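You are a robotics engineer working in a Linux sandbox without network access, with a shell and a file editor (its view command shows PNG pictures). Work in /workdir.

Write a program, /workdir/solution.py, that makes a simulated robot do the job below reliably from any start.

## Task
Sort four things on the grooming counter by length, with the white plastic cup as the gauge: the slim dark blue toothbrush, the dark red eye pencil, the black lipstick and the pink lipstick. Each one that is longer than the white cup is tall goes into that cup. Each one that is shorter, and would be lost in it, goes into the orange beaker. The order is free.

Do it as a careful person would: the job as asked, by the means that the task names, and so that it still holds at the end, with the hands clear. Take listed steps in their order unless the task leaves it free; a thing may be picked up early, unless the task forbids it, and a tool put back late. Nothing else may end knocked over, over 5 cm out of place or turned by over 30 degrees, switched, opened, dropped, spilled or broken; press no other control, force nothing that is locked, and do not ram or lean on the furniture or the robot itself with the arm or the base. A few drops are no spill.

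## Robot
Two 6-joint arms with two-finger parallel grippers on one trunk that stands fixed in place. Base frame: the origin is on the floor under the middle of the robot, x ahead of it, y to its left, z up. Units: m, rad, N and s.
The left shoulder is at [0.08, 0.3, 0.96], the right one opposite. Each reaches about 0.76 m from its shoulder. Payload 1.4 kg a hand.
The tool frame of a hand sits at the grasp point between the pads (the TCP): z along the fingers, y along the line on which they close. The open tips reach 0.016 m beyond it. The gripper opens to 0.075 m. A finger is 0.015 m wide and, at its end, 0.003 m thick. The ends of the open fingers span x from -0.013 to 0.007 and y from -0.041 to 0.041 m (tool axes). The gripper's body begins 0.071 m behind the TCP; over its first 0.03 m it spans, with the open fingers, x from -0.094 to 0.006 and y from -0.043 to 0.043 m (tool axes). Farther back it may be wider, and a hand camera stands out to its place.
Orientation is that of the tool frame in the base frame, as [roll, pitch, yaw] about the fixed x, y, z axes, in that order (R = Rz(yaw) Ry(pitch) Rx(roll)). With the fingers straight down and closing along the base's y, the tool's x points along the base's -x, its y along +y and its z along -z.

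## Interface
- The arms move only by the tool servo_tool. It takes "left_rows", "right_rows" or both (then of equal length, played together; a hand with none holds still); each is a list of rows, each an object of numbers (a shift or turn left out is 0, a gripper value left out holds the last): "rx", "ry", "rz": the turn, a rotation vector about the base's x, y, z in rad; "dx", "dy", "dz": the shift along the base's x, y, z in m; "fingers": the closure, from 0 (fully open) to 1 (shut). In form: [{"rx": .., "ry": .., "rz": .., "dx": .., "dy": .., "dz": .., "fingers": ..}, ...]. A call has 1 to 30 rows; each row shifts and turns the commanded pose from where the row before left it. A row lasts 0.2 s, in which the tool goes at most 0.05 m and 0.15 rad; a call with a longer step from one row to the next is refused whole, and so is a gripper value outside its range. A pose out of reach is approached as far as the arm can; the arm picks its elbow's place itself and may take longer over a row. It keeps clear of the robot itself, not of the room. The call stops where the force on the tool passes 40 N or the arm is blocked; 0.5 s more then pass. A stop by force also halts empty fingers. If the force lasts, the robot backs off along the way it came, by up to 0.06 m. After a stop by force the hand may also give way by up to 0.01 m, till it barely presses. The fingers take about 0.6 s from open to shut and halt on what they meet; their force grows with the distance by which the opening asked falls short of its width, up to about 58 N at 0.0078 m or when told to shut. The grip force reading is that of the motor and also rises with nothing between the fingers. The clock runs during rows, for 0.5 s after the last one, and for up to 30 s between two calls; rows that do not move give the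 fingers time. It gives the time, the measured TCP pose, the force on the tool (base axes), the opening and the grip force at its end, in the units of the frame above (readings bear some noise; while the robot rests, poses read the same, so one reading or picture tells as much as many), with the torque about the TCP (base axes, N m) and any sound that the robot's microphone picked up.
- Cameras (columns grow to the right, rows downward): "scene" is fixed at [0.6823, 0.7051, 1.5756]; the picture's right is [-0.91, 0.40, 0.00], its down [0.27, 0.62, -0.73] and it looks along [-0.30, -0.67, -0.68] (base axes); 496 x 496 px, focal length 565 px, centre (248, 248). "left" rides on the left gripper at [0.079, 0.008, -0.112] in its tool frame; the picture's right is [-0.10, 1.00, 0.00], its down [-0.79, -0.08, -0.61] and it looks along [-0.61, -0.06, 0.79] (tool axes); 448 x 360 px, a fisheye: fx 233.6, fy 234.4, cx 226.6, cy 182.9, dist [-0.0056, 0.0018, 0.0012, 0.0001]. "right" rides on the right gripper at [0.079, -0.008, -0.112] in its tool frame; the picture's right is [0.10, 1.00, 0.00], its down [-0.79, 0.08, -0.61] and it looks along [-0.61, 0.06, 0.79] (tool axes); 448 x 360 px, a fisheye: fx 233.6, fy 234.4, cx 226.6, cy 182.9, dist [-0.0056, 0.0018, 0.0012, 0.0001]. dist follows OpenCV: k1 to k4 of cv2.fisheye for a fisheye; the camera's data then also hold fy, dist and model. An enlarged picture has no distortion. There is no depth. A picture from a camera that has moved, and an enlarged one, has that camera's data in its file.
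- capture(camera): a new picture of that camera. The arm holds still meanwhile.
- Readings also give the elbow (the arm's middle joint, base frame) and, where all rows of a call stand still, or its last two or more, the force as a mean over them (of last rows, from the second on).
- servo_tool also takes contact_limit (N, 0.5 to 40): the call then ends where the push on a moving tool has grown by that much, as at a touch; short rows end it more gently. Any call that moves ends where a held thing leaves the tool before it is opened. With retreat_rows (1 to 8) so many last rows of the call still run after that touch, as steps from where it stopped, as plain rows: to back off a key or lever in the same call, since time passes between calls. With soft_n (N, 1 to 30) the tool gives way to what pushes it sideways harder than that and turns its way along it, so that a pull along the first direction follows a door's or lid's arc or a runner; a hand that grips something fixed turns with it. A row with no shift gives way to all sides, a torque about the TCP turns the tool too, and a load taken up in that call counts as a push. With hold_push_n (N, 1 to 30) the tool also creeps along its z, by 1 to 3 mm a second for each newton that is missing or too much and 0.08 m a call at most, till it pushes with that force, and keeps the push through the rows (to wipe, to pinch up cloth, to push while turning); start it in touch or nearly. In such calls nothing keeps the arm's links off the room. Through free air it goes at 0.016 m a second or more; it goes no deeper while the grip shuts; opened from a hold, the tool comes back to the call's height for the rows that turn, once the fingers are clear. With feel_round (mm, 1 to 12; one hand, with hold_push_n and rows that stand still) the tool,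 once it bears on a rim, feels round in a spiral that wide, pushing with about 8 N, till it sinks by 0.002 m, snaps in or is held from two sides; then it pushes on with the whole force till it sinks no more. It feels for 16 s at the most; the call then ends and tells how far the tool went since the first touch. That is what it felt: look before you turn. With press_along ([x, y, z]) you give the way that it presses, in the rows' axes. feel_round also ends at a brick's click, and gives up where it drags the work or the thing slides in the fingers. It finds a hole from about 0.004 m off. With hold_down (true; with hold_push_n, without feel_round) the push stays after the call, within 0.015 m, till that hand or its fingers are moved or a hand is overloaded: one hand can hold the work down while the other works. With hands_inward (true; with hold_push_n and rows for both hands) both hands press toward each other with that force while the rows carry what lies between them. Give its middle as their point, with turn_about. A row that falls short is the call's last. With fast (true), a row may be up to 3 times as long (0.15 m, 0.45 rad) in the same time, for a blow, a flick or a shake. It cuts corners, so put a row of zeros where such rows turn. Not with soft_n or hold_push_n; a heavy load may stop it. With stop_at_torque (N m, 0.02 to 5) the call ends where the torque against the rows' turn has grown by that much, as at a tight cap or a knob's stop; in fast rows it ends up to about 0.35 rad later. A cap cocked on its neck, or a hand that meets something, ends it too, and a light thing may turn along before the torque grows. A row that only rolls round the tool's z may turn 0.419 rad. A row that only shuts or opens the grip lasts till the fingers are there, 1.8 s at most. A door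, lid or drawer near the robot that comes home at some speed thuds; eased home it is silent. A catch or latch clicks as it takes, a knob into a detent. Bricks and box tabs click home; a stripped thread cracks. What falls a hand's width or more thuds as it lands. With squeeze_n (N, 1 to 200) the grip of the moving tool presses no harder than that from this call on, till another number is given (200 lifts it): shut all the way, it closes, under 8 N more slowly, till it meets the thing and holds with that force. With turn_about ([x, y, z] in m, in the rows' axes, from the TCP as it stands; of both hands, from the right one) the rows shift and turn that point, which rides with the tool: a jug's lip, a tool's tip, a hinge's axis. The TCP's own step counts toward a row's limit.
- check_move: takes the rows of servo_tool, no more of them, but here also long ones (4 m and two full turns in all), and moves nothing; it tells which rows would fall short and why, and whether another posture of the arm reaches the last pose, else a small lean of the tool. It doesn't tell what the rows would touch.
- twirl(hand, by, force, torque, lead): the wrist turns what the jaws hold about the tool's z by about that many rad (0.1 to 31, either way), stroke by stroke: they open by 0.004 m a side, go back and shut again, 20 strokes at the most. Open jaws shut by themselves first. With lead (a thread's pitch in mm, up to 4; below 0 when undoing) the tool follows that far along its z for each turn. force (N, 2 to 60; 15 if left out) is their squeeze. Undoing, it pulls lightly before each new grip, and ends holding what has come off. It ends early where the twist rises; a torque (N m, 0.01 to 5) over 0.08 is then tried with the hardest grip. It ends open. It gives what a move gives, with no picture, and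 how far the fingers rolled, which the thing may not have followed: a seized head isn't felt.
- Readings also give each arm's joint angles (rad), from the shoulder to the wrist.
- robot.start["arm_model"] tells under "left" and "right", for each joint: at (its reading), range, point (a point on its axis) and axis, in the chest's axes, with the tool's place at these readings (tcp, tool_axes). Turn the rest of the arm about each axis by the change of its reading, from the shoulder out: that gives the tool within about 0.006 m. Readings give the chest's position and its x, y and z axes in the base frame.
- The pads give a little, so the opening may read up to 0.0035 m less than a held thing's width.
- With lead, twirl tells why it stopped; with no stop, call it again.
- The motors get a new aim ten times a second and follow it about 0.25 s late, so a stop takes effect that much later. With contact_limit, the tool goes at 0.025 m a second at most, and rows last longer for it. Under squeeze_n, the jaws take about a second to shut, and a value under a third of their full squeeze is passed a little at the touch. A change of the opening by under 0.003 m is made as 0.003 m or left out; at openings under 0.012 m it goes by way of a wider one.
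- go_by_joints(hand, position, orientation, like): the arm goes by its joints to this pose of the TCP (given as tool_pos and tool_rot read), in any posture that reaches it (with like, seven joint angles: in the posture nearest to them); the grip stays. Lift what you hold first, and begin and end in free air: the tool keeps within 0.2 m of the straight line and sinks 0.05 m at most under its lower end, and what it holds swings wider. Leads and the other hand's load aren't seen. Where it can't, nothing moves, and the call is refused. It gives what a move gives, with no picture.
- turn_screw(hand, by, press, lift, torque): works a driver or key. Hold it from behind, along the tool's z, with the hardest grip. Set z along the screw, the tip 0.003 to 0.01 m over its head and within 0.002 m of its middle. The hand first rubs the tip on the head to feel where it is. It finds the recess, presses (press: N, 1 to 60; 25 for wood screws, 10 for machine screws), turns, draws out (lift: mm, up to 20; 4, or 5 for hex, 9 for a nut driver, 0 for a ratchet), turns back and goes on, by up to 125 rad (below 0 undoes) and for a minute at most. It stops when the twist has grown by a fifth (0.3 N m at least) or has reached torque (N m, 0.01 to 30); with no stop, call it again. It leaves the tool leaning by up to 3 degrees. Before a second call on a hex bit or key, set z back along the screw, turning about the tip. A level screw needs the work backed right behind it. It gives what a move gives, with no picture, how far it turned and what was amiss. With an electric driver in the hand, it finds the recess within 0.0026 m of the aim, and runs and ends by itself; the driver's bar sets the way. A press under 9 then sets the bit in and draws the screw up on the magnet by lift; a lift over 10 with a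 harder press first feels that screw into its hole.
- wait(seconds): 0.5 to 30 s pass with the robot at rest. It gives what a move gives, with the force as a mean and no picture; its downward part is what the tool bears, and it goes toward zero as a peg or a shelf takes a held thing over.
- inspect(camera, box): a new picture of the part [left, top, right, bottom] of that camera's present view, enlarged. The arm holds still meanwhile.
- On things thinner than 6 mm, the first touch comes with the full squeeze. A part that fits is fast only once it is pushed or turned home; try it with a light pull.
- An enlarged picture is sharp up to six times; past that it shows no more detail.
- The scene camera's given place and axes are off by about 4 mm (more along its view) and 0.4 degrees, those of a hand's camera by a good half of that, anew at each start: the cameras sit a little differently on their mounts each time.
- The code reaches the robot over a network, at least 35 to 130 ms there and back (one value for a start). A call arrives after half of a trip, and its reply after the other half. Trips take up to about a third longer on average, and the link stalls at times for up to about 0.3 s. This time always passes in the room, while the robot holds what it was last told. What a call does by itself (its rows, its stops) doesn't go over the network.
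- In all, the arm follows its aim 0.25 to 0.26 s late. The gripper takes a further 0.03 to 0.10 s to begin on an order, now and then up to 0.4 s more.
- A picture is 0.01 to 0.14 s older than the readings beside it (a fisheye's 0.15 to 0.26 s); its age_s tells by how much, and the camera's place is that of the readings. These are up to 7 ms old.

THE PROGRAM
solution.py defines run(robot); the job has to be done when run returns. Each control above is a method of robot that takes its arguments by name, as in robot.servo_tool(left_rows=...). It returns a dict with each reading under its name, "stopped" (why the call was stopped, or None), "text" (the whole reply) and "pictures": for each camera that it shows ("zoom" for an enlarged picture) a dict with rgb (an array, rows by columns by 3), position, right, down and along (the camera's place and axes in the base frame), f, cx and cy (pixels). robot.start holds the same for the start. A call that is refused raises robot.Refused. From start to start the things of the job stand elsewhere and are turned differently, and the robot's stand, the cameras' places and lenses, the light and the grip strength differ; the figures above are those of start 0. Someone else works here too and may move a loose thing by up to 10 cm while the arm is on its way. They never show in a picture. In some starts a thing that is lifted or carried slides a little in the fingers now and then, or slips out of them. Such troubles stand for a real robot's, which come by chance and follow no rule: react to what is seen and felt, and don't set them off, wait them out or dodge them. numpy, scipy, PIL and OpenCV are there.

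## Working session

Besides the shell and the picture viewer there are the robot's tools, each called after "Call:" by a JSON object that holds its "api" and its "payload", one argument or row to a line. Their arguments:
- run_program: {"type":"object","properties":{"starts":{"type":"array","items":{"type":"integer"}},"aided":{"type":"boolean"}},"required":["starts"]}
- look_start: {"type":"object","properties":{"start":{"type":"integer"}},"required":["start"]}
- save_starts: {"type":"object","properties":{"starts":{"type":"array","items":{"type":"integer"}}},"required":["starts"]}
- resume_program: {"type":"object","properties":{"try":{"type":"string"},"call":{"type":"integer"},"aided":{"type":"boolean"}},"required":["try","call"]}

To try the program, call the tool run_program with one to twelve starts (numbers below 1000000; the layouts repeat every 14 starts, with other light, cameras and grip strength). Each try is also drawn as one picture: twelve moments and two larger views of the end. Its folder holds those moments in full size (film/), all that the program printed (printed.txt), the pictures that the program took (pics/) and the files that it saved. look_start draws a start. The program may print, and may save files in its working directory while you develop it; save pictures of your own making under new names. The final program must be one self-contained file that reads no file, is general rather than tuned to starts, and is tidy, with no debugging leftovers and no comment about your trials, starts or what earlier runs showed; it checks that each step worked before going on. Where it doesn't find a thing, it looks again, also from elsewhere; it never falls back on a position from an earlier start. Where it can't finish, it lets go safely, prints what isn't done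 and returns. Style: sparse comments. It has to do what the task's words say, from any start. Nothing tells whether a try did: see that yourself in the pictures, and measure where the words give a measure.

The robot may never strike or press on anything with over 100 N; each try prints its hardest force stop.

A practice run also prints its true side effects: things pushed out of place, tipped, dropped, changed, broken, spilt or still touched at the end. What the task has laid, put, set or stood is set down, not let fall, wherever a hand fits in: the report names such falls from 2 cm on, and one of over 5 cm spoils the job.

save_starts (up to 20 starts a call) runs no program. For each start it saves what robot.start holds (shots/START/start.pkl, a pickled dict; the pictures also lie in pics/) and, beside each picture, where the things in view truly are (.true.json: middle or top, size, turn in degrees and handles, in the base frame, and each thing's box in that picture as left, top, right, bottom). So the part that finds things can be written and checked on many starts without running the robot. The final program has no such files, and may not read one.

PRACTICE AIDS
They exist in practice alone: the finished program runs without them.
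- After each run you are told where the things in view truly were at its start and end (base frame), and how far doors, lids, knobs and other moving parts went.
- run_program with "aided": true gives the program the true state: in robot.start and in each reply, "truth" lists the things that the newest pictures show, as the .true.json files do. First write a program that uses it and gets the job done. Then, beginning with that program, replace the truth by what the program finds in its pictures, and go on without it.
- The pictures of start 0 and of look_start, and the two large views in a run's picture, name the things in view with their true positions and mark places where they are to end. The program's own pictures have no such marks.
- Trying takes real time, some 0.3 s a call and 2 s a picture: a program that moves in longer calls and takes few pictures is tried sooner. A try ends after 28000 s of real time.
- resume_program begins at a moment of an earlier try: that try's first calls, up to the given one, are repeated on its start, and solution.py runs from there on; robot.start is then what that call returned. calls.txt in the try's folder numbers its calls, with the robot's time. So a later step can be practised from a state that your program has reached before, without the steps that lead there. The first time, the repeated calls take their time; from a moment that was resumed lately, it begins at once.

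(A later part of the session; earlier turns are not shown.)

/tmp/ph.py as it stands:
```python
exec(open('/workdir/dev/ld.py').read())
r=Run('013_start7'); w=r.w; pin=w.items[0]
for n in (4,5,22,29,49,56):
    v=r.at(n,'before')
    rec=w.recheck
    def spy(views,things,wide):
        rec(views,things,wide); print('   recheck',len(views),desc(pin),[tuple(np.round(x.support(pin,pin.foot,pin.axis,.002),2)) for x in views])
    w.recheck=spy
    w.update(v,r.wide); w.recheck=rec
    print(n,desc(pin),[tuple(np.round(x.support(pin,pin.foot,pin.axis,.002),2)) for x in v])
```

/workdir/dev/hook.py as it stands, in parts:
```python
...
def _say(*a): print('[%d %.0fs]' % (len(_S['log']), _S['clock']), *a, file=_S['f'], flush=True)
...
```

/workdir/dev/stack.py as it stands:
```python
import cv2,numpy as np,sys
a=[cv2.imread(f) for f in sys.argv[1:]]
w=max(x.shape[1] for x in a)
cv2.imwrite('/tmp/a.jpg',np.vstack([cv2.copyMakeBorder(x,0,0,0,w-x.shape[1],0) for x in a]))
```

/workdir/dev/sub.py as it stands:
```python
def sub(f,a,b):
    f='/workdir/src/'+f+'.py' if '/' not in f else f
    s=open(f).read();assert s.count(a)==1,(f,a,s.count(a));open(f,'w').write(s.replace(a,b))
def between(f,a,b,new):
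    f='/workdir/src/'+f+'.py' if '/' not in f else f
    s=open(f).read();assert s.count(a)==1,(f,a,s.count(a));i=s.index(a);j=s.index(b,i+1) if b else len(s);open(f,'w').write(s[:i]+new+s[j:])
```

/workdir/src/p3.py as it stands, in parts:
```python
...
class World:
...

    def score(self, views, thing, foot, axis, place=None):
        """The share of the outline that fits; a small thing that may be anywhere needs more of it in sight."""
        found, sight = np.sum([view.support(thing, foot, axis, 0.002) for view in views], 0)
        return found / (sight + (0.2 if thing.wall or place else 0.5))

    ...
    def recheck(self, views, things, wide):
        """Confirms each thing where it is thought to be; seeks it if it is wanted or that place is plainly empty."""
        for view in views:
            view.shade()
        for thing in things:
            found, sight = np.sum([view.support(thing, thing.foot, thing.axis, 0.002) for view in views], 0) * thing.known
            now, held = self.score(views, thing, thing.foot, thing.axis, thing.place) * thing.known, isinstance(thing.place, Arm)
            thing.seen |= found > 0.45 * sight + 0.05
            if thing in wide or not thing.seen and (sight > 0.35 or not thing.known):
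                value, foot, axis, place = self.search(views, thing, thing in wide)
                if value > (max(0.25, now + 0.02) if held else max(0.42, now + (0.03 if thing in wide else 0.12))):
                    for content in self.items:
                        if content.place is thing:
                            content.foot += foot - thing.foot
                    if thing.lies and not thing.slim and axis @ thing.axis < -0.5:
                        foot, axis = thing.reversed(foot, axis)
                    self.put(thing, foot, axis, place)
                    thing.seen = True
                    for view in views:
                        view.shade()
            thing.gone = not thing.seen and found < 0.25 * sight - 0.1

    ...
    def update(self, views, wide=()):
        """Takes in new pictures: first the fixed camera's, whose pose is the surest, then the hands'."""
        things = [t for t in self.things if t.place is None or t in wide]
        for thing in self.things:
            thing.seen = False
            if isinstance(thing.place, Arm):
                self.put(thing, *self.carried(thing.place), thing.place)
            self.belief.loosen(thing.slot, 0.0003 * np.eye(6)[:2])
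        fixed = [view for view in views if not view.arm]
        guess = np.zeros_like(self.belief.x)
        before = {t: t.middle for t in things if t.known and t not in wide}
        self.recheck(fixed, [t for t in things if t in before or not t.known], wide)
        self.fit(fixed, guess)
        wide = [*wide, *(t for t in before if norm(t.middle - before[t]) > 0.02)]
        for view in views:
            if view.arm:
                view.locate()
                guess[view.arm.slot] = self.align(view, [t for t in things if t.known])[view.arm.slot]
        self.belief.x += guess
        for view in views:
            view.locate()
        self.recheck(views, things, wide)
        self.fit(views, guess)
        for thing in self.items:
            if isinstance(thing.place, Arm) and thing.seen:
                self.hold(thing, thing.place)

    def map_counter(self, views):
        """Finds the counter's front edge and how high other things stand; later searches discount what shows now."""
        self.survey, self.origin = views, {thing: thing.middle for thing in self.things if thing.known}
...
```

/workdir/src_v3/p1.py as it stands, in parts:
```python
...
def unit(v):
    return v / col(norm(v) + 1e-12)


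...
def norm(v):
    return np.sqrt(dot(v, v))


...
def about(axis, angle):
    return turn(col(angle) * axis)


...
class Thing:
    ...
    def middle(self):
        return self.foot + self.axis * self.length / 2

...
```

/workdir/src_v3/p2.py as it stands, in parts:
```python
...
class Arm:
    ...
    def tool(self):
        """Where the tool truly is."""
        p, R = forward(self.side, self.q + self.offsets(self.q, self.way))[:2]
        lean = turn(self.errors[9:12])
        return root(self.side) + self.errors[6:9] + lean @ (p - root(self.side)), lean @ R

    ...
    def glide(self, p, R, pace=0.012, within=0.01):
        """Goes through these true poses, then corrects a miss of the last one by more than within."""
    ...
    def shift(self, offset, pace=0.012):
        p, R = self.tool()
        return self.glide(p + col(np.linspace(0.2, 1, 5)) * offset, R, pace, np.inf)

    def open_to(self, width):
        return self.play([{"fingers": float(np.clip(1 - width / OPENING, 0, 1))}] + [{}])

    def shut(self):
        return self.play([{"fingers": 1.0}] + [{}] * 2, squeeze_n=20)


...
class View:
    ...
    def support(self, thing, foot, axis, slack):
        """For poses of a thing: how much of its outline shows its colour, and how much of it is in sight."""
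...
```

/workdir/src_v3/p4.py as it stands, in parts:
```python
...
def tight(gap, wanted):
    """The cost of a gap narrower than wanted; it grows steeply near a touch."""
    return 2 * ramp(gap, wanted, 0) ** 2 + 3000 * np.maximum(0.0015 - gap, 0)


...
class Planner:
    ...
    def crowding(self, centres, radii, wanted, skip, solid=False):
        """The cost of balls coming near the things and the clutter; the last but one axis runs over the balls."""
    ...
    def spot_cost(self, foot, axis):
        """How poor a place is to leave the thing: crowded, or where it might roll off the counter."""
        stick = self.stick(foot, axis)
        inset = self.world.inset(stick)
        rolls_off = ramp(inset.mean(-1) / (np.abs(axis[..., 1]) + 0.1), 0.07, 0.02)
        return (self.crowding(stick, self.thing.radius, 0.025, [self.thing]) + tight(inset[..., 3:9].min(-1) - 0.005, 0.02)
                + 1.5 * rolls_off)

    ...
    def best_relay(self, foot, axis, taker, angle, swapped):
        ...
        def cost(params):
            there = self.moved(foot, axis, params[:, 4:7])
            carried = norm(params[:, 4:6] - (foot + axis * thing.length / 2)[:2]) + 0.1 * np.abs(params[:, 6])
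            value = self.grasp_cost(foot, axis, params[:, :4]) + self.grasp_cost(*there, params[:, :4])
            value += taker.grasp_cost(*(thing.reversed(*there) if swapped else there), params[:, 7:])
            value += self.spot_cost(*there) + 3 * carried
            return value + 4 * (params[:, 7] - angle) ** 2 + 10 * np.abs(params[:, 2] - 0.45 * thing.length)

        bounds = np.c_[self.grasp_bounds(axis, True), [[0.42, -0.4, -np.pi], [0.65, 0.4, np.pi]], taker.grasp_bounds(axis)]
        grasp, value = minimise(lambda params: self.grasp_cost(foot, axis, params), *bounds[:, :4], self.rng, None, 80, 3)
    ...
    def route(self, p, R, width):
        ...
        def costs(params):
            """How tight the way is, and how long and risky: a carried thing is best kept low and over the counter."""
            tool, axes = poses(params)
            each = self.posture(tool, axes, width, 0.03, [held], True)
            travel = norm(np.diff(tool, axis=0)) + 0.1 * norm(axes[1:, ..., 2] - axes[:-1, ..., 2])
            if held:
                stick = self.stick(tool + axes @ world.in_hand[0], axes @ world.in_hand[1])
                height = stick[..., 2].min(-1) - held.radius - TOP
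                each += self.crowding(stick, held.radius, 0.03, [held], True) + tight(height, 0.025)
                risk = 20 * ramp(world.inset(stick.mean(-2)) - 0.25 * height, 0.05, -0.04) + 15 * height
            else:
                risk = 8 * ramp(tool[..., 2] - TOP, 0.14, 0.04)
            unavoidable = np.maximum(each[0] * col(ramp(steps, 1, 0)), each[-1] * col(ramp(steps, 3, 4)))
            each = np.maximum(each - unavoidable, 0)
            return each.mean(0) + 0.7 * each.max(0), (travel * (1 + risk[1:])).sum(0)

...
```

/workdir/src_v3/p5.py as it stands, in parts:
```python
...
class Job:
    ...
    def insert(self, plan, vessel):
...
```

View /tmp/a.jpg

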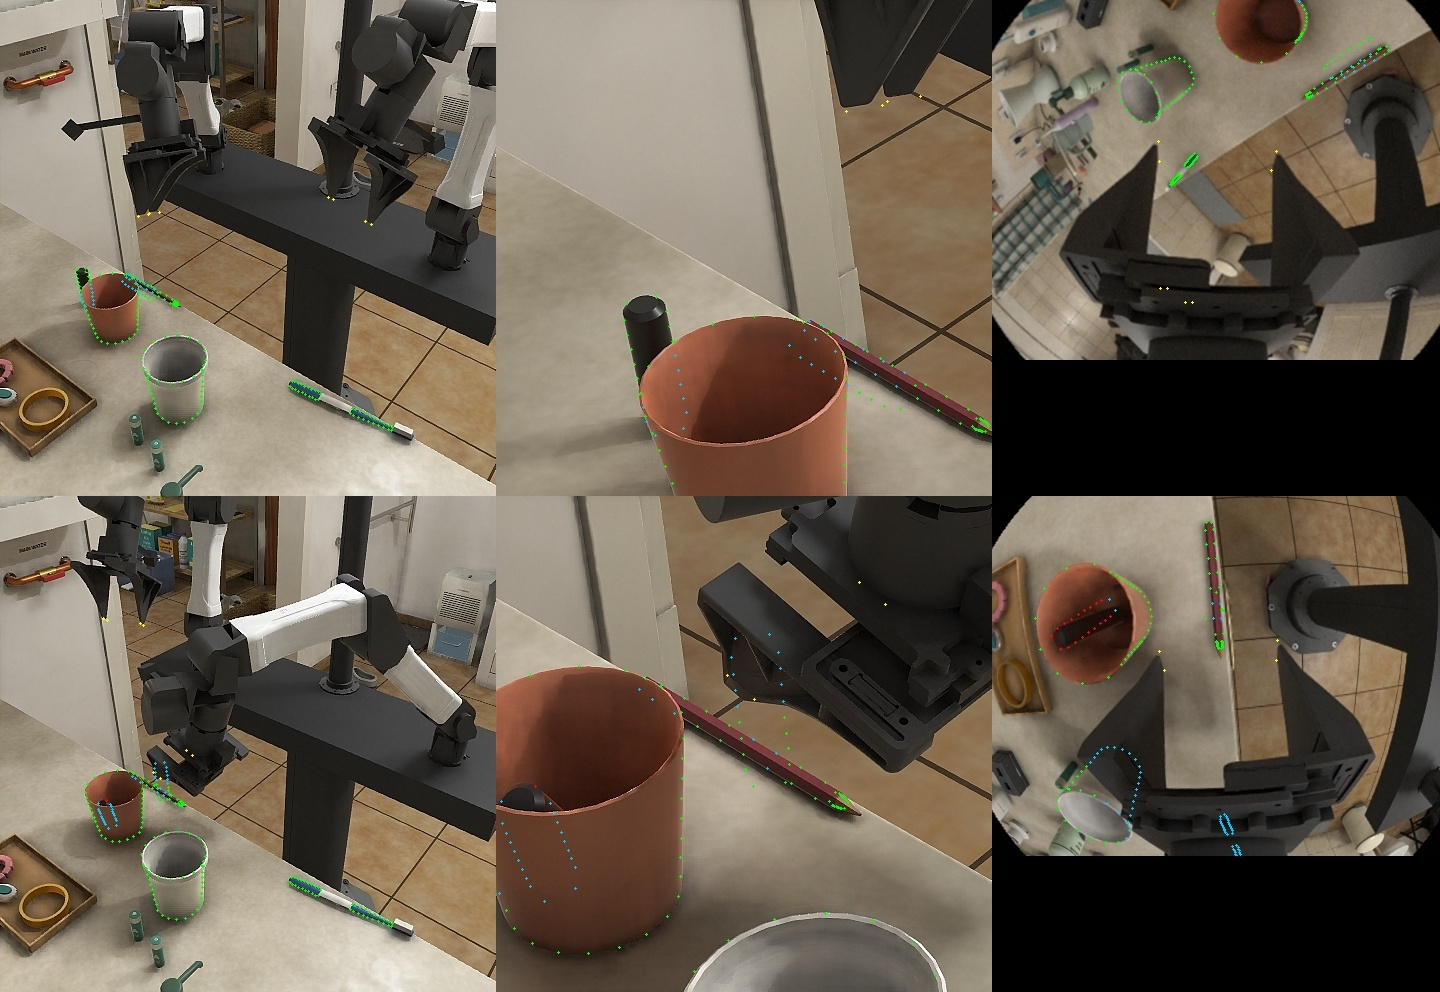

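```bash
cd /workdir && python - <<'EOF'
import sys; sys.path.insert(0,'dev')
from sub import *
sub('p3','''    def score(self, views, thing, foot, axis, place=None):
        """The share of the outline that fits; a small thing that may be anywhere needs more of it in sight."""
        found, sight = np.sum([view.support(thing, foot, axis, 0.002) for view in views], 0)
''','''    def evidence(self, views, thing, foot, axis):
        return np.sum([view.support(thing, foot, axis, 0.002) for view in views], 0)

    def score(self, views, thing, foot, axis, place=None):
        """The share of the outline that fits; a small thing that may be anywhere needs more of it in sight."""
        found, sight = self.evidence(views, thing, foot, axis)
''')
sub('p3','''            found, sight = np.sum([view.support(thing, thing.foot, thing.axis, 0.002) for view in views], 0) * thing.known
''','''            found, sight = self.evidence(views, thing, thing.foot, thing.axis) * thing.known
''')
sub('p3','''        before = {t: t.middle for t in things if t.known and t not in wide}
''','''        before = {t: t.middle for t in things if t.known and t not in wide}
        sought = {t: t.known for t in things if t not in before}
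''')
sub('p3','''        self.fit(views, guess)
        for thing in self.items:
''','''        self.fit(views, guess)
        for thing, was_known in sought.items():
            found, sight = self.evidence(views, thing, thing.foot, thing.axis)
            if thing.place is None and found < 0.3 * sight:
                thing.seen, thing.known = False, was_known
        for thing in self.items:
''')
sub('p4','''            value += self.spot_cost(*there) + 3 * carried
            return value + 4 * (params[:, 7] - angle) ** 2 + 10 * np.abs(params[:, 2] - 0.45 * thing.length)
''','''            value += self.spot_cost(*there) + 3 * carried
            off_balance = params[:, 2] - (0.55 if swapped else 0.45) * thing.length
            return value + 4 * (params[:, 7] - angle) ** 2 + (off_balance / 0.025) ** 2
''')
sub('p4','''                each += self.crowding(stick, held.radius, 0.03, [held], True) + tight(height, 0.025)
''','''                lever = stick - tool[..., None, :]
                drooping = stick - lever + unit(unit(lever) - 0.7 * Z) * col(norm(lever))
                each += self.crowding(np.concatenate([stick, drooping], -2), held.radius, 0.03, [held], True)
                each += tight(height, 0.025)
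''')
EOF
cat > dev/drop.py <<'EOF'


_insert = Job.insert
def _dropping(job, plan, vessel):
    t, arm = plan.planner.thing, plan.planner.arm
    if 'lipstick' in t.name and t.name not in _S and t.middle[0] > 0.53:
        _S[t.name] = True
        p, R = arm.tool()
        arm.glide(p + col([0.5, 1]) * (0.012 * Z), R, 0.01, np.inf)
        p, R = arm.tool()
        R = np.array([R @ about(Y, a) for a in (-0.2, -0.4)])
        arm.glide(p + col([0, 0]) * Z, R, 0.01, np.inf)
        _say('TEST DROP')
        arm.open_to(0.04); arm.shift(0.04 * Z - 0.02 * X); arm.shut()
        return False
    return _insert(job, plan, vessel)
Job.insert = _dropping
EOF
OMP_NUM_THREADS=1 python /tmp/ph.py | grep -v recheck | sed 's/np.float64//g' | cut -c1-50; cat dev/st.py; cat dev/pt.py
```

```text
4 pin?@[559 -57 989] el86 az42 [((0.0), (1.0)), ((
5 pin?@[484 -93 860] el0 az-89 [((0.18), (0.5)), (
22 pin ? [((0.01), (0.25)), ((0.0), (0.33)), ((0.3
29 pin ? [((0.0), (0.25)), ((0.0), (0.33)), ((0.31
49 pin ? [((0.08), (0.5)), ((0.06), (0.67)), ((0.4
56 pin ? [((0.02), (0.33)), ((0.0), (0.33)), ((0.3
__name__='x';exec(open('dev/pt.py').read())
def setarm(a,p,R,wd=None):
    a.p,a.R=p,R;a.q=inverse(a.side,p,R)
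    if wd: a.width=wd
def parkall(w):
    for a in w.arms: setarm(a,np.array([.35,.24*a.side,1.1]),facing(-.35*a.side,.6),.075)
def rt(pl,p,R):
    c=pl.route(p,R,pl.arm.width)[1]
    return c if c<5 else min(c,pl.route(p,R,pl.arm.width)[1])
def scene(seed):
    g=np.random.default_rng(seed);w=world(seed%14)
    for k in g.permutation(6)[:2]:
        t=w.things[k];f0=t.foot.copy()
        for _ in range(200):
            t.foot[:]=f0+g.uniform(.05,.1)*level(g.uniform(0,6.3))
            c,r=thing_balls(t)
            if (.51 if t.wall else .475)<t.middle[0]<.72 and all((distance_to(o,c,True)-r).min()>.012 for o in w.things if o is not t and o.known): break
        else: t.foot[:]=f0
    return w
def sim(w):
    out=[];tries={t:0 for t in w.items};rel=dict(tries);V=lambda t:w.cup if t.slim else w.beaker
    for _ in range(16):
        ready=[t for t in w.items if t.known and t.place is None and tries[t]<4]
        if not ready: break
        t=min(ready,key=lambda t:(tries[t]//2,t.length));v=V(t);parkall(w)
        pl=choose_plan(w,t,v,rel[t]<3);P=pl.planner;a=P.arm
        s=t.name[:3]+' %s%s%s%.0f'%(a.name[0],'D' if pl.direct else 'R','s'*pl.swapped,pl.cost)
        if pl.cost>P.LIMIT: tries[t]+=2;out.append(s+'!');continue
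        p,R=P.grasp(*pl.pose(),pl.params[:4]);c=rt(P,p+stand_off(R),R)
        if c>5: s+='[go %.0f]'%c
        if c>P.LIMIT: tries[t]+=1;out.append(s+'!');continue
        setarm(a,p,R,2*t.radius);w.hold(t,a)
        if pl.direct:
            f,x=P.in_hand(*pl.pose(),pl.params[:4]);p,R=P.insertion(v,f,x,pl.params[None,4:],[0,1]);c=rt(P,p[0,0],R[0,0]);p,R=p[1,0],R[1,0]
            if pl.params[6]>.015: s+='(d%.0f)'%(pl.params[6]*1e3)
            if c>5: s+='[carry %.0f]'%c
            if c>P.LIMIT: t.place=None;tries[t]+=1;out.append(s+'!');continue
            w.put(t,p+R@f,R@x if t.slim else Z,v)
        else:
            f,x=P.moved(*pl.pose(),pl.params[None,4:7]);f,x=f[0],x[0]
            if pl.swapped: f,x=t.reversed(f,x)
            w.put(t,f,x);rel[t]+=1
        out.append(s)
    return out,[t for t in w.items if t.known and t.place is None]
if sys.argv[0].endswith('st.py'):
  for seed in eval(sys.argv[1]):
    w=scene(seed);d=' '.join('%s(%.0f,%.0f,%.0f)'%(t.name[:3],*t.middle[:2]*100,np.degrees(np.arctan2(t.axis[1],t.axis[0]))) for t in w.things)
    out,left=sim(w)
    print(seed,'FAIL' if left else 'ok',', '.join(out),'\n     '+d if left else '',flush=True)
import sys,pickle,time,glob;sys.path.insert(0,'dev')
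exec(''.join(open(f).read() for f in sorted(glob.glob('src/p[1234].py'))))
import vis0,truth
np.set_printoptions(precision=2,suppress=True,linewidth=200)
KEY=dict(zip(['cup','beaker','pink','black','pencil','brush'],range(6)))
class R0: pass
def world(s):
    r=R0();r.start=pickle.load(open(f'shots/{s}/start.pkl','rb'));w=World(r);T=vis0.things(truth.truth(s))
    for k,i in KEY.items():
        if k in T: w.put(w.things[i],*T[k])
    for a in w.arms:
        a.errors[:]=0;a.p,a.R=np.array([.36,.24*a.side,1.1]),facing(-.35*a.side,.6);a.q=inverse(a.side,a.p,a.R)
    w.edge[:]=.46,0
    return w
def show(pl):
    P=pl.params;s=f"{pl.planner.arm.name[0]} {'D' if pl.direct else 'R'}{'s' if pl.swapped else ''} c={pl.cost:.1f} a={np.degrees(P[0]):.0f} spin={np.degrees(P[1]):.0f} s={P[2]*1e3:.0f} "
    return s+(f"drop={P[6]*1e3:.0f} lean={np.degrees(P[7]):.0f}+{np.degrees(P[12]):.0f}" if pl.direct else f"to={P[4:6]} turn={np.degrees(P[6]):.0f} a2={np.degrees(P[7]):.0f},{np.degrees(P[8]):.0f}")
if __name__=='__main__':
  for s in map(int,sys.argv[1:]):
    w=world(s);out=[];t0=time.process_time()
    for t in w.items:
        if not t.known: continue
        v=w.cup if t.slim else w.beaker
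        for n in range(3):
            pl=choose_plan(w,t,v,n<2);out.append(t.name[:3]+' '+show(pl))
            if pl.direct:
                f,a=pl.planner.in_hand(*pl.pose(),pl.params[:4]);p,R=pl.planner.insertion(v,f,a,pl.params[None,4:],[1]);p,R=p[0,0],R[0,0]
                w.put(t,p+R@f,R@a if t.slim else Z,v);break
            f,a=pl.planner.moved(*pl.pose(),pl.params[None,4:7]);f,a=f[0],a[0]
            if pl.swapped: f,a=t.reversed(f,a)
            w.put(t,f,a)
    print(s,'%.0fs'%(time.process_time()-t0),'\n   '.join(out),flush=True)
```

```bash
cd /workdir && (OMP_NUM_THREADS=1 OPENBLAS_NUM_THREADS=1 nohup nice python dev/st.py 'range(200,260)' > /tmp/st2.txt 2>&1 &) ; cat src/p[1-9].py dev/hook.py dev/drop.py > solution.py && python3 -m py_compile solution.py && echo ok
```

```text
ok
```

Call:
{"api": "run_program", "payload": {
  "starts": [6,8,10,11,12,13]
}}

```text
start 6: the program ran to its end; ended at 536 s after 278 calls; force stops 0; side effects: none; picture: runs/015_start6/film.png
truly, at the start (base frame, m): eye pencil middle [0.503, -0.1, 0.854], turned 85.0 degrees; rinsing cup middle [0.634, 0.131, 0.898], turned 173.0 degrees; lipstick middle [0.61, -0.152, 0.882], turned 90.0 degrees; measuring beaker middle [0.637, -0.047, 0.89], turned -76.0 degrees; lipstick middle [0.54, 0.038, 0.882], turned 90.0 degrees; spare toothbrush middle [0.518, 0.33, 0.858], turned 106.0 degrees; lipstick cap middle [0.61, -0.152, 0.901], turned 90.0 degrees; lipstick cap middle [0.54, 0.038, 0.901], turned 90.0 degrees; gel brush middle [0.735, -0.361, 0.856], turned -92.0 degrees; electric toothbrush power button middle [0.763, 0.36, 0.94], slid to -0.0 (shut 0.0, open 0.002); rechargeable battery middle [0.76, 0.178, 0.875], turned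 90.0 degrees; brush soap bottle middle [0.78, 0.25, 0.906], turned -90.0 degrees; electric toothbrush middle [0.78, 0.36, 0.95], turned -90.0 degrees; rechargeable battery middle [0.75, 0.128, 0.875], turned 90.0 degrees; brush soap bottle pump middle [0.774, 0.25, 0.99], slid to -0.0 (shut 0.0, open 0.014); make-up drawer middle [0.681, 0.517, 0.707], slid to 0.0 (shut 0.0, open 0.4)
truly, at the end (base frame, m): eye pencil middle [0.641, 0.145, 0.91], turned 83.0 degrees; rinsing cup middle [0.634, 0.131, 0.898], turned 173.0 degrees; measuring beaker middle [0.636, -0.049, 0.89], turned -78.0 degrees; spare toothbrush middle [0.66, 0.129, 0.934], turned -174.0 degrees; lipstick cap middle [0.619, -0.052, 0.905], turned -157.0 degrees; lipstick cap middle [0.65, -0.046, 0.905], turned -26.0 degrees; brush soap bottle pump middle [0.774, 0.25, 0.99], slid to -0.0 (shut 0.0, open 0.014); toothbrush head middle [0.772, 0.36, 1.047], turned to -0.0 degrees (shut 0.0, open 360.0)
truly, parts that move: electric toothbrush power button slides from 0 (shut) to 2 (open) mm: -0 at the start, -0 to -0 on the way, -0 at the end; brush soap bottle pump slides from 0 (shut) to 14 (open) mm: -0 at the start, -0 to -0 on the way, -0 at the end; make-up drawer slides from 0 (shut) to 400 (open) mm: 0 at the start, 0 to 0 on the way, 0 at the end; toothbrush head turns from 0 (shut) to 360 (open) degrees: -0 at the start, -0 to -0 on the way, -0 at the end; dental drawer slides from 0 (shut) to 400 (open) mm: 0 at the start, 0 to 0 on the way, 0 at the end; UV sanitiser start button slides from 0 (shut) to 3 (open) mm: -0 at the start, -0 to -0 on the way, -0 at the end; bath thermometer power button slides from 0 (shut) to 2 (open) mm: -0 at the start, -0 to -0 on the way, -0 at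 the end; spares drawer slides from 0 (shut) to 400 (open) mm: 0 at the start, 0 to 0 on the way, 0 at the end
calls 278 clock 535.1 cpu 131

start 8: the program ran to its end; ended at 528 s after 275 calls; force stops 0; side effects: none; picture: runs/015_start8/film.png
truly, at the start (base frame, m): eye pencil middle [0.511, -0.082, 0.854], turned 18.0 degrees; rinsing cup middle [0.604, 0.197, 0.898], turned -106.0 degrees; lipstick middle [0.564, -0.14, 0.882], turned 90.0 degrees; measuring beaker middle [0.618, 0.028, 0.89], turned 14.0 degrees; lipstick middle [0.494, 0.05, 0.882], turned 90.0 degrees; spare toothbrush middle [0.51, 0.336, 0.858], turned 122.0 degrees; lipstick cap middle [0.564, -0.14, 0.901], turned 90.0 degrees; lipstick cap middle [0.494, 0.05, 0.901], turned 90.0 degrees; rechargeable battery middle [0.714, 0.19, 0.875], turned 90.0 degrees; gel brush middle [0.735, -0.311, 0.856], turned -92.0 degrees; rechargeable battery middle [0.704, 0.14, 0.875], turned 90.0 degrees; brush soap bottle middle [0.78, 0.3, 0.906], turned -90.0 degrees; electric toothbrush power button middle [0.763, 0.41, 0.94], slid to -0.0 (shut 0.0, open 0.002); brush soap bottle pump middle [0.774, 0.3, 0.99], slid to -0.0 (shut 0.0, open 0.014); electric toothbrush middle [0.78, 0.41, 0.95], turned -90.0 degrees; mouth guard middle [0.754, -0.11, 0.86], turned 90.0 degrees
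truly, at the end (base frame, m): eye pencil middle [0.611, 0.201, 0.907], turned 48.0 degrees; rinsing cup middle [0.604, 0.197, 0.898], turned -106.0 degrees; measuring beaker middle [0.618, 0.028, 0.89], turned 14.0 degrees; spare toothbrush middle [0.599, 0.17, 0.935], turned -86.0 degrees; lipstick cap middle [0.628, 0.04, 0.905], turned -99.0 degrees; lipstick cap middle [0.633, 0.02, 0.905], turned 113.0 degrees; rechargeable battery middle [0.714, 0.19, 0.875], turned 90.0 degrees; rechargeable battery middle [0.704, 0.14, 0.875], turned 90.0 degrees; brush soap bottle pump middle [0.774, 0.3, 0.99], slid to -0.0 (shut 0.0, open 0.014)
truly, parts that move: electric toothbrush power button slides from 0 (shut) to 2 (open) mm: -0 at the start, -0 to -0 on the way, -0 at the end; brush soap bottle pump slides from 0 (shut) to 14 (open) mm: -0 at the start, -0 to -0 on the way, -0 at the end; nail drawer slides from 0 (shut) to 400 (open) mm: 0 at the start, 0 to 0 on the way, 0 at the end; dental drawer slides from 0 (shut) to 400 (open) mm: 0 at the start, 0 to 0 on the way, 0 at the end; bath thermometer power button slides from 0 (shut) to 2 (open) mm: -0 at the start, -0 to -0 on the way, -0 at the end; ultrasonic cleaner start button slides from 0 (shut) to 3 (open) mm: -0 at the start, -0 to -0 on the way, -0 at the end; toothbrush head turns from 0 (shut) to 360 (open) degrees: -0 at the start, -0 to -0 on the way, -0 at the end; water flosser power button slides from 0 (shut) to 3 (open) mm: -0 at the start, -0 to -0 on the way, -0 at the end
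calls 275 clock 527.8 cpu 116

start 10: the program ran to its end; ended at 660 s after 326 calls; force stops 0; side effects: none; picture: runs/015_start10/film.png
truly, at the start (base frame, m): eye pencil middle [0.5, -0.11, 0.854], turned 150.0 degrees; rinsing cup middle [0.667, 0.131, 0.898], turned 48.0 degrees; lipstick middle [0.61, -0.155, 0.882], turned 90.0 degrees; measuring beaker middle [0.63, -0.043, 0.89], turned -27.0 degrees; lipstick middle [0.54, 0.035, 0.882], turned 90.0 degrees; spare toothbrush middle [0.516, 0.269, 0.858], turned 100.0 degrees; lipstick cap middle [0.61, -0.155, 0.901], turned 90.0 degrees; lipstick cap middle [0.54, 0.035, 0.901], turned 90.0 degrees; gel brush middle [0.735, -0.361, 0.856], turned -92.0 degrees; electric toothbrush power button middle [0.763, 0.36, 0.94], slid to -0.0 (shut 0.0, open 0.002); rechargeable battery middle [0.76, 0.175, 0.875], turned 90.0 degrees; brush soap bottle middle [0.78, 0.25, 0.906], turned -90.0 degrees; electric toothbrush middle [0.78, 0.36, 0.95], turned -90.0 degrees; brush soap bottle pump middle [0.774, 0.25, 0.99], slid to -0.0 (shut 0.0, open 0.014); rechargeable battery middle [0.75, 0.125, 0.875], turned 90.0 degrees; make-up drawer middle [0.681, 0.517, 0.707], slid to 0.0 (shut 0.0, open 0.4)
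truly, at the end (base frame, m): eye pencil middle [0.645, 0.119, 0.914], turned 180.0 degrees; rinsing cup middle [0.667, 0.131, 0.898], turned 49.0 degrees; lipstick middle [0.638, -0.039, 0.884], turned 115.0 degrees; measuring beaker middle [0.632, -0.041, 0.89], turned -30.0 degrees; spare toothbrush middle [0.689, 0.137, 0.936], turned -79.0 degrees; lipstick cap middle [0.646, -0.064, 0.905], turned 68.0 degrees; lipstick cap middle [0.622, -0.036, 0.874], turned 115.0 degrees; brush soap bottle pump middle [0.774, 0.25, 0.99], slid to -0.0 (shut 0.0, open 0.014)
truly, parts that move: electric toothbrush power button slides from 0 (shut) to 2 (open) mm: -0 at the start, -0 to -0 on the way, -0 at the end; brush soap bottle pump slides from 0 (shut) to 14 (open) mm: -0 at the start, -0 to -0 on the way, -0 at the end; make-up drawer slides from 0 (shut) to 400 (open) mm: 0 at the start, 0 to 0 on the way, 0 at the end; toothbrush head turns from 0 (shut) to 360 (open) degrees: -0 at the start, -0 to -0 on the way, -0 at the end; dental drawer slides from 0 (shut) to 400 (open) mm: 0 at the start, 0 to 0 on the way, 0 at the end; UV sanitiser start button slides from 0 (shut) to 3 (open) mm: -0 at the start, -0 to -0 on the way, -0 at the end; spares drawer slides from 0 (shut) to 400 (open) mm: 0 at the start, 0 to 0 on the way, 0 at the end; water flosser power button slides from 0 (shut) to 3 (open) mm: -0 at the start, -0 to -0 on the way, -0 at the end
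calls 326 clock 658.9 cpu 160

start 11: the program ran to its end; ended at 511 s after 277 calls; force stops 0; side effects: none; picture: runs/015_start11/film.png
truly, at the start (base frame, m): eye pencil middle [0.528, -0.149, 0.854], turned 141.0 degrees; rinsing cup middle [0.6, 0.039, 0.898], turned 92.0 degrees; lipstick middle [0.564, -0.24, 0.882], turned 90.0 degrees; measuring beaker middle [0.639, -0.156, 0.89], turned 88.0 degrees; lipstick middle [0.494, -0.05, 0.882], turned 90.0 degrees; spare toothbrush middle [0.516, 0.282, 0.858], turned 79.0 degrees; lipstick cap middle [0.564, -0.24, 0.901], turned 90.0 degrees; lipstick cap middle [0.494, -0.05, 0.901], turned 90.0 degrees; gel brush middle [0.735, -0.411, 0.856], turned -92.0 degrees; electric toothbrush power button middle [0.763, 0.31, 0.94], slid to -0.0 (shut 0.0, open 0.002); mouth guard middle [0.754, -0.21, 0.86], turned 90.0 degrees; make-up drawer middle [0.681, 0.467, 0.707], slid to 0.0 (shut 0.0, open 0.4); rechargeable battery middle [0.714, 0.09, 0.875], turned 90.0 degrees; electric toothbrush middle [0.78, 0.31, 0.95], turned -90.0 degrees; dental drawer middle [0.681, -0.108, 0.707], slid to 0.0 (shut 0.0, open 0.4); jewellery tray middle [0.754, -0.15, 0.858], turned -90.0 degrees
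truly, at the end (base frame, m): eye pencil middle [0.602, 0.051, 0.907], turned 126.0 degrees; rinsing cup middle [0.6, 0.039, 0.898], turned 92.0 degrees; lipstick middle [0.637, -0.148, 0.883], turned -28.0 degrees; measuring beaker middle [0.637, -0.154, 0.89], turned 86.0 degrees; spare toothbrush middle [0.624, 0.035, 0.935], turned -56.0 degrees; lipstick cap middle [0.628, -0.16, 0.873], turned -28.0 degrees; lipstick cap middle [0.66, -0.153, 0.905], turned 56.0 degrees; brush soap bottle pump middle [0.774, 0.2, 0.99], slid to -0.0 (shut 0.0, open 0.014)
truly, parts that move: electric toothbrush power button slides from 0 (shut) to 2 (open) mm: -0 at the start, -0 to -0 on the way, -0 at the end; make-up drawer slides from 0 (shut) to 400 (open) mm: 0 at the start, 0 to 0 on the way, 0 at the end; dental drawer slides from 0 (shut) to 400 (open) mm: 0 at the start, 0 to 0 on the way, 0 at the end; toothbrush head turns from 0 (shut) to 360 (open) degrees: -0 at the start, -0 to -0 on the way, -0 at the end; brush soap bottle pump slides from 0 (shut) to 14 (open) mm: -0 at the start, -0 to -0 on the way, -0 at the end; bath thermometer power button slides from 0 (shut) to 2 (open) mm: -0 at the start, -0 to -0 on the way, -0 at the end; spares drawer slides from 0 (shut) to 400 (open) mm: 0 at the start, 0 to 0 on the way, 0 at the end
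calls 277 clock 510.8 cpu 142

start 12: the program ran to its end; ended at 427 s after 222 calls; force stops 0; side effects: none; picture: runs/015_start12/film.png
truly, at the start (base frame, m): eye pencil middle [0.471, -0.128, 0.854], turned 90.0 degrees; rinsing cup middle [0.606, 0.128, 0.898], turned 72.0 degrees; measuring beaker middle [0.547, -0.089, 0.89], turned -94.0 degrees; lipstick middle [0.491, 0.0, 0.882], turned 90.0 degrees; spare toothbrush middle [0.514, 0.237, 0.858], turned 66.0 degrees; lipstick cap middle [0.561, -0.19, 0.901], turned 90.0 degrees; lipstick cap middle [0.491, 0.0, 0.901], turned 90.0 degrees; gel brush middle [0.735, -0.361, 0.856], turned -92.0 degrees; rechargeable battery middle [0.711, 0.14, 0.875], turned 90.0 degrees; rechargeable battery middle [0.701, 0.09, 0.875], turned 90.0 degrees; mouth guard middle [0.751, -0.16, 0.86], turned 90.0 degrees; brush soap bottle middle [0.78, 0.25, 0.906], turned -90.0 degrees; electric toothbrush middle [0.78, 0.36, 0.95], turned -90.0 degrees; brush soap bottle pump middle [0.774, 0.25, 0.99], slid to -0.0 (shut 0.0, open 0.014); make-up drawer middle [0.681, 0.517, 0.707], slid to 0.0 (shut 0.0, open 0.4); jewellery tray middle [0.751, -0.1, 0.858], turned -90.0 degrees
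truly, at the end (base frame, m): eye pencil middle [0.614, 0.129, 0.907], turned 22.0 degrees; rinsing cup middle [0.606, 0.128, 0.898], turned 72.0 degrees; measuring beaker middle [0.547, -0.089, 0.89], turned -94.0 degrees; spare toothbrush middle [0.585, 0.11, 0.935], turned -116.0 degrees; lipstick cap middle [0.525, -0.094, 0.905], turned -104.0 degrees; lipstick cap middle [0.561, -0.084, 0.905], turned 87.0 degrees; rechargeable battery middle [0.711, 0.14, 0.875], turned 90.0 degrees; brush soap bottle pump middle [0.774, 0.25, 0.99], slid to -0.0 (shut 0.0, open 0.014); rechargeable battery middle [0.701, 0.09, 0.875], turned 90.0 degrees
truly, parts that move: brush soap bottle pump slides from 0 (shut) to 14 (open) mm: -0 at the start, -0 to -0 on the way, -0 at the end; make-up drawer slides from 0 (shut) to 400 (open) mm: 0 at the start, 0 to 0 on the way, 0 at the end; dental drawer slides from 0 (shut) to 400 (open) mm: 0 at the start, 0 to 0 on the way, 0 at the end; bath thermometer power button slides from 0 (shut) to 2 (open) mm: -0 at the start, -0 to -0 on the way, -0 at the end; spares drawer slides from 0 (shut) to 400 (open) mm: 0 at the start, 0 to 0 on the way, 0 at the end; electric toothbrush power button slides from 0 (shut) to 2 (open) mm: -0 at the start, -0 to -0 on the way, -0 at the end; toothbrush head turns from 0 (shut) to 360 (open) degrees: -0 at the start, -0 to -0 on the way, -0 at the end
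calls 222 clock 426.2 cpu 100

start 13: the program ran to its end; ended at 398 s after 214 calls; force stops 0; side effects: none; picture: runs/015_start13/film.png
truly, at the start (base frame, m): eye pencil middle [0.5, -0.122, 0.854], turned 82.0 degrees; rinsing cup middle [0.606, 0.123, 0.898], turned 65.0 degrees; lipstick middle [0.564, -0.19, 0.882], turned 90.0 degrees; measuring beaker middle [0.621, -0.047, 0.89], turned 67.0 degrees; lipstick middle [0.494, 0.0, 0.882], turned 90.0 degrees; spare toothbrush middle [0.543, 0.29, 0.858], turned 38.0 degrees; lipstick cap middle [0.564, -0.19, 0.901], turned 90.0 degrees; lipstick cap middle [0.494, 0.0, 0.901], turned 90.0 degrees; gel brush middle [0.735, -0.361, 0.856], turned -92.0 degrees; rechargeable battery middle [0.714, 0.14, 0.875], turned 90.0 degrees; rechargeable battery middle [0.704, 0.09, 0.875], turned 90.0 degrees; electric toothbrush power button middle [0.763, 0.36, 0.94], slid to -0.0 (shut 0.0, open 0.002); mouth guard middle [0.754, -0.16, 0.86], turned 90.0 degrees; brush soap bottle middle [0.78, 0.25, 0.906], turned -90.0 degrees; electric toothbrush middle [0.78, 0.36, 0.95], turned -90.0 degrees; brush soap bottle pump middle [0.774, 0.25, 0.99], slid to -0.0 (shut 0.0, open 0.014)
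truly, at the end (base frame, m): eye pencil middle [0.611, 0.131, 0.907], turned 35.0 degrees; rinsing cup middle [0.606, 0.123, 0.898], turned 65.0 degrees; lipstick middle [0.623, -0.06, 0.894], turned -28.0 degrees; measuring beaker middle [0.62, -0.047, 0.89], turned 67.0 degrees; spare toothbrush middle [0.592, 0.098, 0.933], turned -54.0 degrees; lipstick cap middle [0.633, -0.039, 0.905], turned 77.0 degrees; lipstick cap middle [0.623, -0.06, 0.876], turned -28.0 degrees; brush soap bottle pump middle [0.774, 0.25, 0.99], slid to -0.0 (shut 0.0, open 0.014); rechargeable battery middle [0.714, 0.14, 0.875], turned 90.0 degrees; toothbrush head middle [0.772, 0.36, 1.047], turned to -0.0 degrees (shut 0.0, open 360.0)
truly, parts that move: electric toothbrush power button slides from 0 (shut) to 2 (open) mm: -0 at the start, -0 to -0 on the way, -0 at the end; brush soap bottle pump slides from 0 (shut) to 14 (open) mm: -0 at the start, -0 to -0 on the way, -0 at the end; toothbrush head turns from 0 (shut) to 360 (open) degrees: -0 at the start, -0 to -0 on the way, -0 at the end; dental drawer slides from 0 (shut) to 400 (open) mm: 0 at the start, 0 to 0 on the way, 0 at the end; make-up drawer slides from 0 (shut) to 400 (open) mm: 0 at the start, 0 to 0 on the way, 0 at the end
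calls 214 clock 397.4 cpu 93
```

```bash
cd /workdir; grep -c . /tmp/st2.txt; grep -A1 FAIL /tmp/st2.txt; grep -o "\[carry [0-9]*\]" /tmp/st2.txt | sort | uniq -c; for s in 6 8 10 11 12 13; do echo "== $s"; grep "PLAN\|TEST\|REPLY\|route\|PICK [FN]\|INSERT F\|LOWER F\|ELSEW\|SET_DOWN F" runs/015_start$s/trace.txt | cut -c1-150; done
```

```text
54
== 6
[7 11s] PLAN 3.6s pink lipstick left D c=1.3 a=51 spin=-9 s=63 drop=7 lean=-7
[20 44s] TEST DROP
[31 61s] PLAN 5.2s pink lipstick right Ds c=6.0 a=65 spin=-17 s=58 drop=10 lean=6
[68 130s] PLAN 3.2s black lipstick right D c=8.4 a=58 spin=19 s=61 drop=13 lean=-1
[83 161s] TEST DROP
[94 178s] PLAN 6.6s black lipstick right R c=5.0 a=120 spin=0 s=26 to=[488.2  49.1] turn=-19
[120 230s] PLAN 9.6s black lipstick left R c=2.5 a=110 spin=-0 s=25 to=[503.9 195. ] turn=19
[146 283s] PLAN 11.4s black lipstick left Ds c=8.0 a=60 spin=-9 s=61 drop=24 lean=3
[182 359s] PLAN 2.9s eye pencil right D c=6.5 a=111 spin=-8 s=109 drop=16 lean=17
[216 419s] PLAN 5.2s toothbrush left Rs c=1.5 a=110 spin=2 s=106 to=[525.5 327.1] turn=-79
[243 472s] PLAN 1.7s toothbrush left D c=2.8 a=86 spin=-2 s=122 drop=2 lean=19
== 8
[7 12s] PLAN 3.7s pink lipstick left D c=1.2 a=44 spin=-22 s=56 drop=3 lean=-4
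[39 67s] PLAN 3.6s black lipstick left D c=3.4 a=57 spin=15 s=62 drop=15 lean=0
[53 100s] TEST DROP
[64 119s] PLAN 11.0s black lipstick right Rs c=2.6 a=113 spin=-1 s=29 to=[ 544.3 -265.7] turn=90
[91 176s] PLAN 3.2s black lipstick right D c=4.5 a=68 spin=2 s=63 drop=20 lean=7
[105 213s] REPLY stopped in row 20 (right hand): the held thing left the tool; the comm None []
[105 213s] INSERT False
[114 228s] PLAN 3.2s black lipstick right D c=5.9 a=74 spin=-2 s=61 drop=22 lean=3
[150 300s] PLAN 3.2s eye pencil right D c=4.4 a=117 spin=5 s=108 drop=13 lean=26
[188 366s] PLAN 5.0s toothbrush left Rs c=1.2 a=107 spin=-2 s=105 to=[536.9 282.4] turn=33
[214 418s] PLAN 1.7s toothbrush left D c=3.5 a=76 spin=1 s=108 drop=2 lean=10
[229 449s] PICK False
[238 464s] PLAN 1.7s toothbrush left D c=3.8 a=69 spin=-1 s=124 drop=2 lean=1
== 10
[7 12s] PLAN 3.7s pink lipstick right D c=1.3 a=43 spin=10 s=59 drop=4 lean=-4
[20 46s] TEST DROP
[31 66s] PLAN 15.5s pink lipstick right R c=3.9 a=123 spin=-2 s=23 to=[500.4  78.7] turn=-27
[57 132s] PLAN 4.8s pink lipstick left Ds c=3.0 a=62 spin=-5 s=61 drop=12 lean=0
[92 202s] PLAN 2.5s black lipstick right D c=4.1 a=58 spin=-8 s=59 drop=19 lean=2
[105 230s] TEST DROP
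[116 248s] PLAN 8.5s black lipstick right R c=2.8 a=117 spin=1 s=27 to=[ 501.1 -252.7] turn=-0
[142 299s] PLAN 7.2s black lipstick right R c=5.8 a=126 spin=0 s=36 to=[500.5  74.5] turn=4
[168 353s] PLAN 9.9s black lipstick right R c=3.7 a=125 spin=1 s=32 to=[ 499.5 -207.4] turn=1
[195 411s] PLAN 3.3s black lipstick right D c=10.3 a=103 spin=4 s=58 drop=32 lean=24
[229 470s] PLAN 1.7s eye pencil right D c=6.3 a=69 spin=2 s=109 drop=11 lean=-12
[265 542s] PLAN 4.6s toothbrush left Rs c=1.5 a=105 spin=-2 s=103 to=[534.  277.4] turn=50
[291 595s] PLAN 1.4s toothbrush left D c=3.8 a=75 spin=-0 s=115 drop=2 lean=7
== 11
[7 12s] PLAN 3.4s pink lipstick right D c=1.3 a=52 spin=3 s=59 drop=2 lean=0
[39 67s] PLAN 3.3s black lipstick right D c=3.6 a=45 spin=13 s=57 drop=17 lean=5
[52 97s] TEST DROP
[63 114s] PLAN 7.0s black lipstick right R c=2.2 a=110 spin=-1 s=39 to=[ 495.2 -266.6] turn=0
[89 164s] PLAN 6.6s black lipstick right R c=1.8 a=103 spin=-0 s=36 to=[ 493.6 -272.3] turn=-0
[115 213s] PLAN 7.0s black lipstick right R c=1.7 a=102 spin=-1 s=31 to=[ 493.2 -277.9] turn=-5
[141 264s] PLAN 1.7s black lipstick right D c=12.7 a=102 spin=-2 s=62 drop=21 lean=27
[181 333s] PLAN 1.6s eye pencil right D c=2.5 a=71 spin=-1 s=102 drop=2 lean=6
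[216 396s] PLAN 4.8s toothbrush left Rs c=6.9 a=105 spin=5 s=94 to=[491.3  86.1] turn=-93
[243 450s] PLAN 3.3s toothbrush left D c=3.6 a=98 spin=-7 s=108 drop=2 lean=18
== 12
[7 12s] PLAN 3.8s pink lipstick right D c=0.9 a=48 spin=-3 s=60 drop=2 lean=-3
[39 69s] PLAN 3.4s black lipstick right D c=1.8 a=33 spin=43 s=61 drop=7 lean=3
[52 98s] TEST DROP
[63 116s] PLAN 3.7s black lipstick right D c=5.0 a=61 spin=-2 s=61 drop=18 lean=6
[99 186s] PLAN 10.2s eye pencil right R c=4.8 a=131 spin=3 s=42 to=[487.3  62.3] turn=-9
[125 244s] PLAN 2.9s eye pencil left D c=2.0 a=75 spin=-4 s=99 drop=2 lean=19
[160 306s] PLAN 5.5s toothbrush left Rs c=2.1 a=101 spin=3 s=80 to=[520.5 283.3] turn=-47
[186 357s] PLAN 1.6s toothbrush left D c=3.4 a=74 spin=-3 s=124 drop=2 lean=9
== 13
[7 12s] PLAN 3.2s pink lipstick right D c=1.1 a=50 spin=-9 s=58 drop=2 lean=-1
[39 67s] PLAN 3.2s black lipstick right D c=1.8 a=42 spin=-22 s=60 drop=6 lean=3
[52 96s] TEST DROP
[63 113s] PLAN 7.8s black lipstick right R c=4.5 a=122 spin=-1 s=30 to=[506.1  18.9] turn=85
[91 173s] PLAN 4.7s black lipstick left D c=5.0 a=72 spin=-3 s=62 drop=21 lean=2
[129 242s] PLAN 3.0s eye pencil right D c=2.9 a=101 spin=-8 s=106 drop=2 lean=18
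[163 302s] PLAN 1.5s toothbrush left D c=4.2 a=70 spin=0 s=125 drop=2 lean=12
[174 331s] PICK None
[174 331s] PLAN 1.5s toothbrush left D c=6.3 a=61 spin=-1 s=125 drop=6 lean=-9
```

```bash
cd /workdir && awk '/^\[214 /{f=1} f{print; n++} n>22{exit}' runs/015_start8/trace.txt | cut -c1-210; grep -n "look" runs/015_start11/trace.txt | sed -n 8,22p | cut -c1-160;  grep -n "look" runs/015_start10/trace.txt | sed -n 12,28p | cut -c1-160
```

```text
[214 418s] look33 2.2s too@[535 280 864] el-0 az-115 x1.03 sc0.71
[214 418s] PLAN 1.7s toothbrush left D c=3.5 a=76 spin=1 s=108 drop=2 lean=10
[216 431s]   glide l [524 259 951] err [-1.5 -1.7  5.4]  F [-2.9, 0.5, 0.1]
[219 431s] look34 0.7s 
[222 439s]   glide l [527 263 913] err [-0.1 -1.3  1.4]  F [-0.3, 0.3, 3.4]
[225 439s] look35 0.7s 
[227 444s]   glide l [529 266 876] err [ 0.6 -1.9  1.3]  F [-0.5, -1.6, 2.4]
[228 446s]   glide l [529 266 864] err [-0.6 -1.6  6.1]  F [-1.4, 0.3, 1.3]
[229 449s]   shut w=0.0 f=44.9 [526.2 265.5 869.8]
[229 449s] PICK False
[231 454s]   glide l [520 249 981] err [-0.3  0.4  3.8]  F [-5.9, 2.6, -2.0]
[233 463s]   glide l [ 350  240 1100] err [-3.4 -1.6  3.9]  F [2.2, -1.5, 2.0]
[238 464s] look36 2.2s too@[543 347 855] el0 az-118 x1.03 sc0.67
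[238 464s] PLAN 1.7s toothbrush left D c=3.8 a=69 spin=-1 s=124 drop=2 lean=1
[240 478s]   glide l [522 307 951] err [ 0.3 -3.7  4.6]  F [-5.3, 0.8, -1.4]
[243 478s] look37 0.7s 
[246 486s]   glide l [525 314 913] err [-0.4 -2.1 -0.1]  F [0.3, 0.0, 1.3]
[249 486s] look38 0.7s 
[251 490s]   glide l [528 319 876] err [-0.1 -0.2  0.9]  F [-0.7, -1.0, 1.0]
[252 492s]   glide l [528 319 864] err [-1.5 -0.5  6.2]  F [0.6, 0.2, 2.1]
[253 495s]   shut w=9.0 f=36.1 [526.9 317.5 868.7]
[253 495s] PICK True
[253 495s]   insertion c=2.4 drop=2 lean=8 foot=[-9.4 15.7]
31:[43 78s] look8 1.7s 
33:[48 85s] look9 1.7s 
44:[63 114s] look10 3.1s bla@[ 554 -277  860] el-0 az23 x1.00 sc0.60
47:[67 129s] look11 1.6s 
49:[72 135s] look12 2.2s 
56:[79 148s] look13 1.8s bla<rig>@[ 489 -270  902] el-1 az22 x1.00 sc0.69 inhand a=111 s=36 y=0.2 w=20.6
63:[89 164s] look14 2.7s bla@[ 494 -268  860] el-0 az22 x1.00 sc0.55
66:[93 178s] look15 1.9s 
68:[98 185s] look16 1.9s 
75:[105 197s] look17 1.5s bla<rig>@[ 491 -275  902] el-0 az22 x1.00 sc0.62 inhand a=103 s=33 y=0.4 w=20.6
82:[115 213s] look18 2.7s bla@[ 492 -274  860] el-0 az22 x1.00 sc0.59
85:[119 228s] look19 2.3s 
87:[124 235s] look20 2.0s 
94:[131 247s] look21 1.7s bla<rig>@[ 493 -276  901] el1 az15 x1.00 sc0.62 inhand a=101 s=27 y=0.8 w=21.0
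101:[141 264s] look22 2.7s bla@[ 490 -280  860] el0 az15 x1.00 sc0.66
56:[80 183s] look12 0.8s pin?<lef>@[650 -45 961] el-88 az-41 x0.99 sc0.89 inhand a=-120 s=10 y=0.6 w=20.8
58:[84 188s] look13 0.8s pin?<lef>@[652 -47 897] el-87 az163 x0.99 sc0.23 inhand a=-120 s=10 y=0.6 w=20.8
64:[92 202s] look14 2.0s pin<ora>@[650 -47 892] el89 az69 x0.99 sc0.72
67:[96 211s] look15 0.7s 
69:[101 218s] look16 0.9s 
80:[116 248s] look17 2.1s bla@[ 592 -156  860] el-0 az6 x1.00 sc0.74
83:[120 264s] look18 0.9s 
85:[125 270s] look19 0.8s 
92:[132 284s] look20 1.0s bla<rig>@[ 493 -256  901] el-1 az6 x0.99 sc0.82 inhand a=118 s=25 y=-0.0 w=20.7
99:[142 299s] look21 2.3s bla@[ 500 -253  860] el0 az6 x1.00 sc0.75
102:[146 313s] look22 0.8s 
104:[151 320s] look23 0.7s 
111:[158 335s] look24 0.9s bla<rig>@[491  70 894] el-2 az9 x1.00 sc0.80 inhand a=127 s=32 y=0.3 w=20.6
118:[168 353s] look25 2.1s bla@[498  75 860] el-0 az10 x1.00 sc0.81
121:[172 371s] look26 0.7s 
123:[177 378s] look27 0.8s 
131:[185 395s] look28 0.9s bla<rig>@[ 489 -212  898] el-1 az10 x1.00 sc0.80 inhand a=126 s=31 y=0.0 w=20.7
```

```bash
cd /workdir && for f in runs/0{09,10,11,12,13,15}_*/trace.txt; do awk '/SET_DOWN True/{f=1} f&&/look/{print; f=0}' $f | grep -o "\(too\|eye\)@\[[^]]*\] el[-0-9]*" | tail -2; done | tr -d '[]' | awk '{print substr($1,1,3), $(NF-1), $NF}' | sort | uniq -c; python dev/stack.py runs/015_start8/look35.jpg runs/015_start8/look36.jpg
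```

```text
      2 eye 854 el-0
      5 eye 854 el0
      1 eye 854 el1
      1 eye 855 el-0
      1 eye 855 el0
      1 eye 856 el0
      1 eye 860 el-0
      1 too 853 el0
      6 too 855 el-0
      8 too 855 el0
      3 too 856 el0
      4 too 858 el0
      1 too 859 el0
      2 too 860 el-0
      2 too 862 el0
      3 too 863 el0
      1 too 864 el-0
      1 too 866 el0
```

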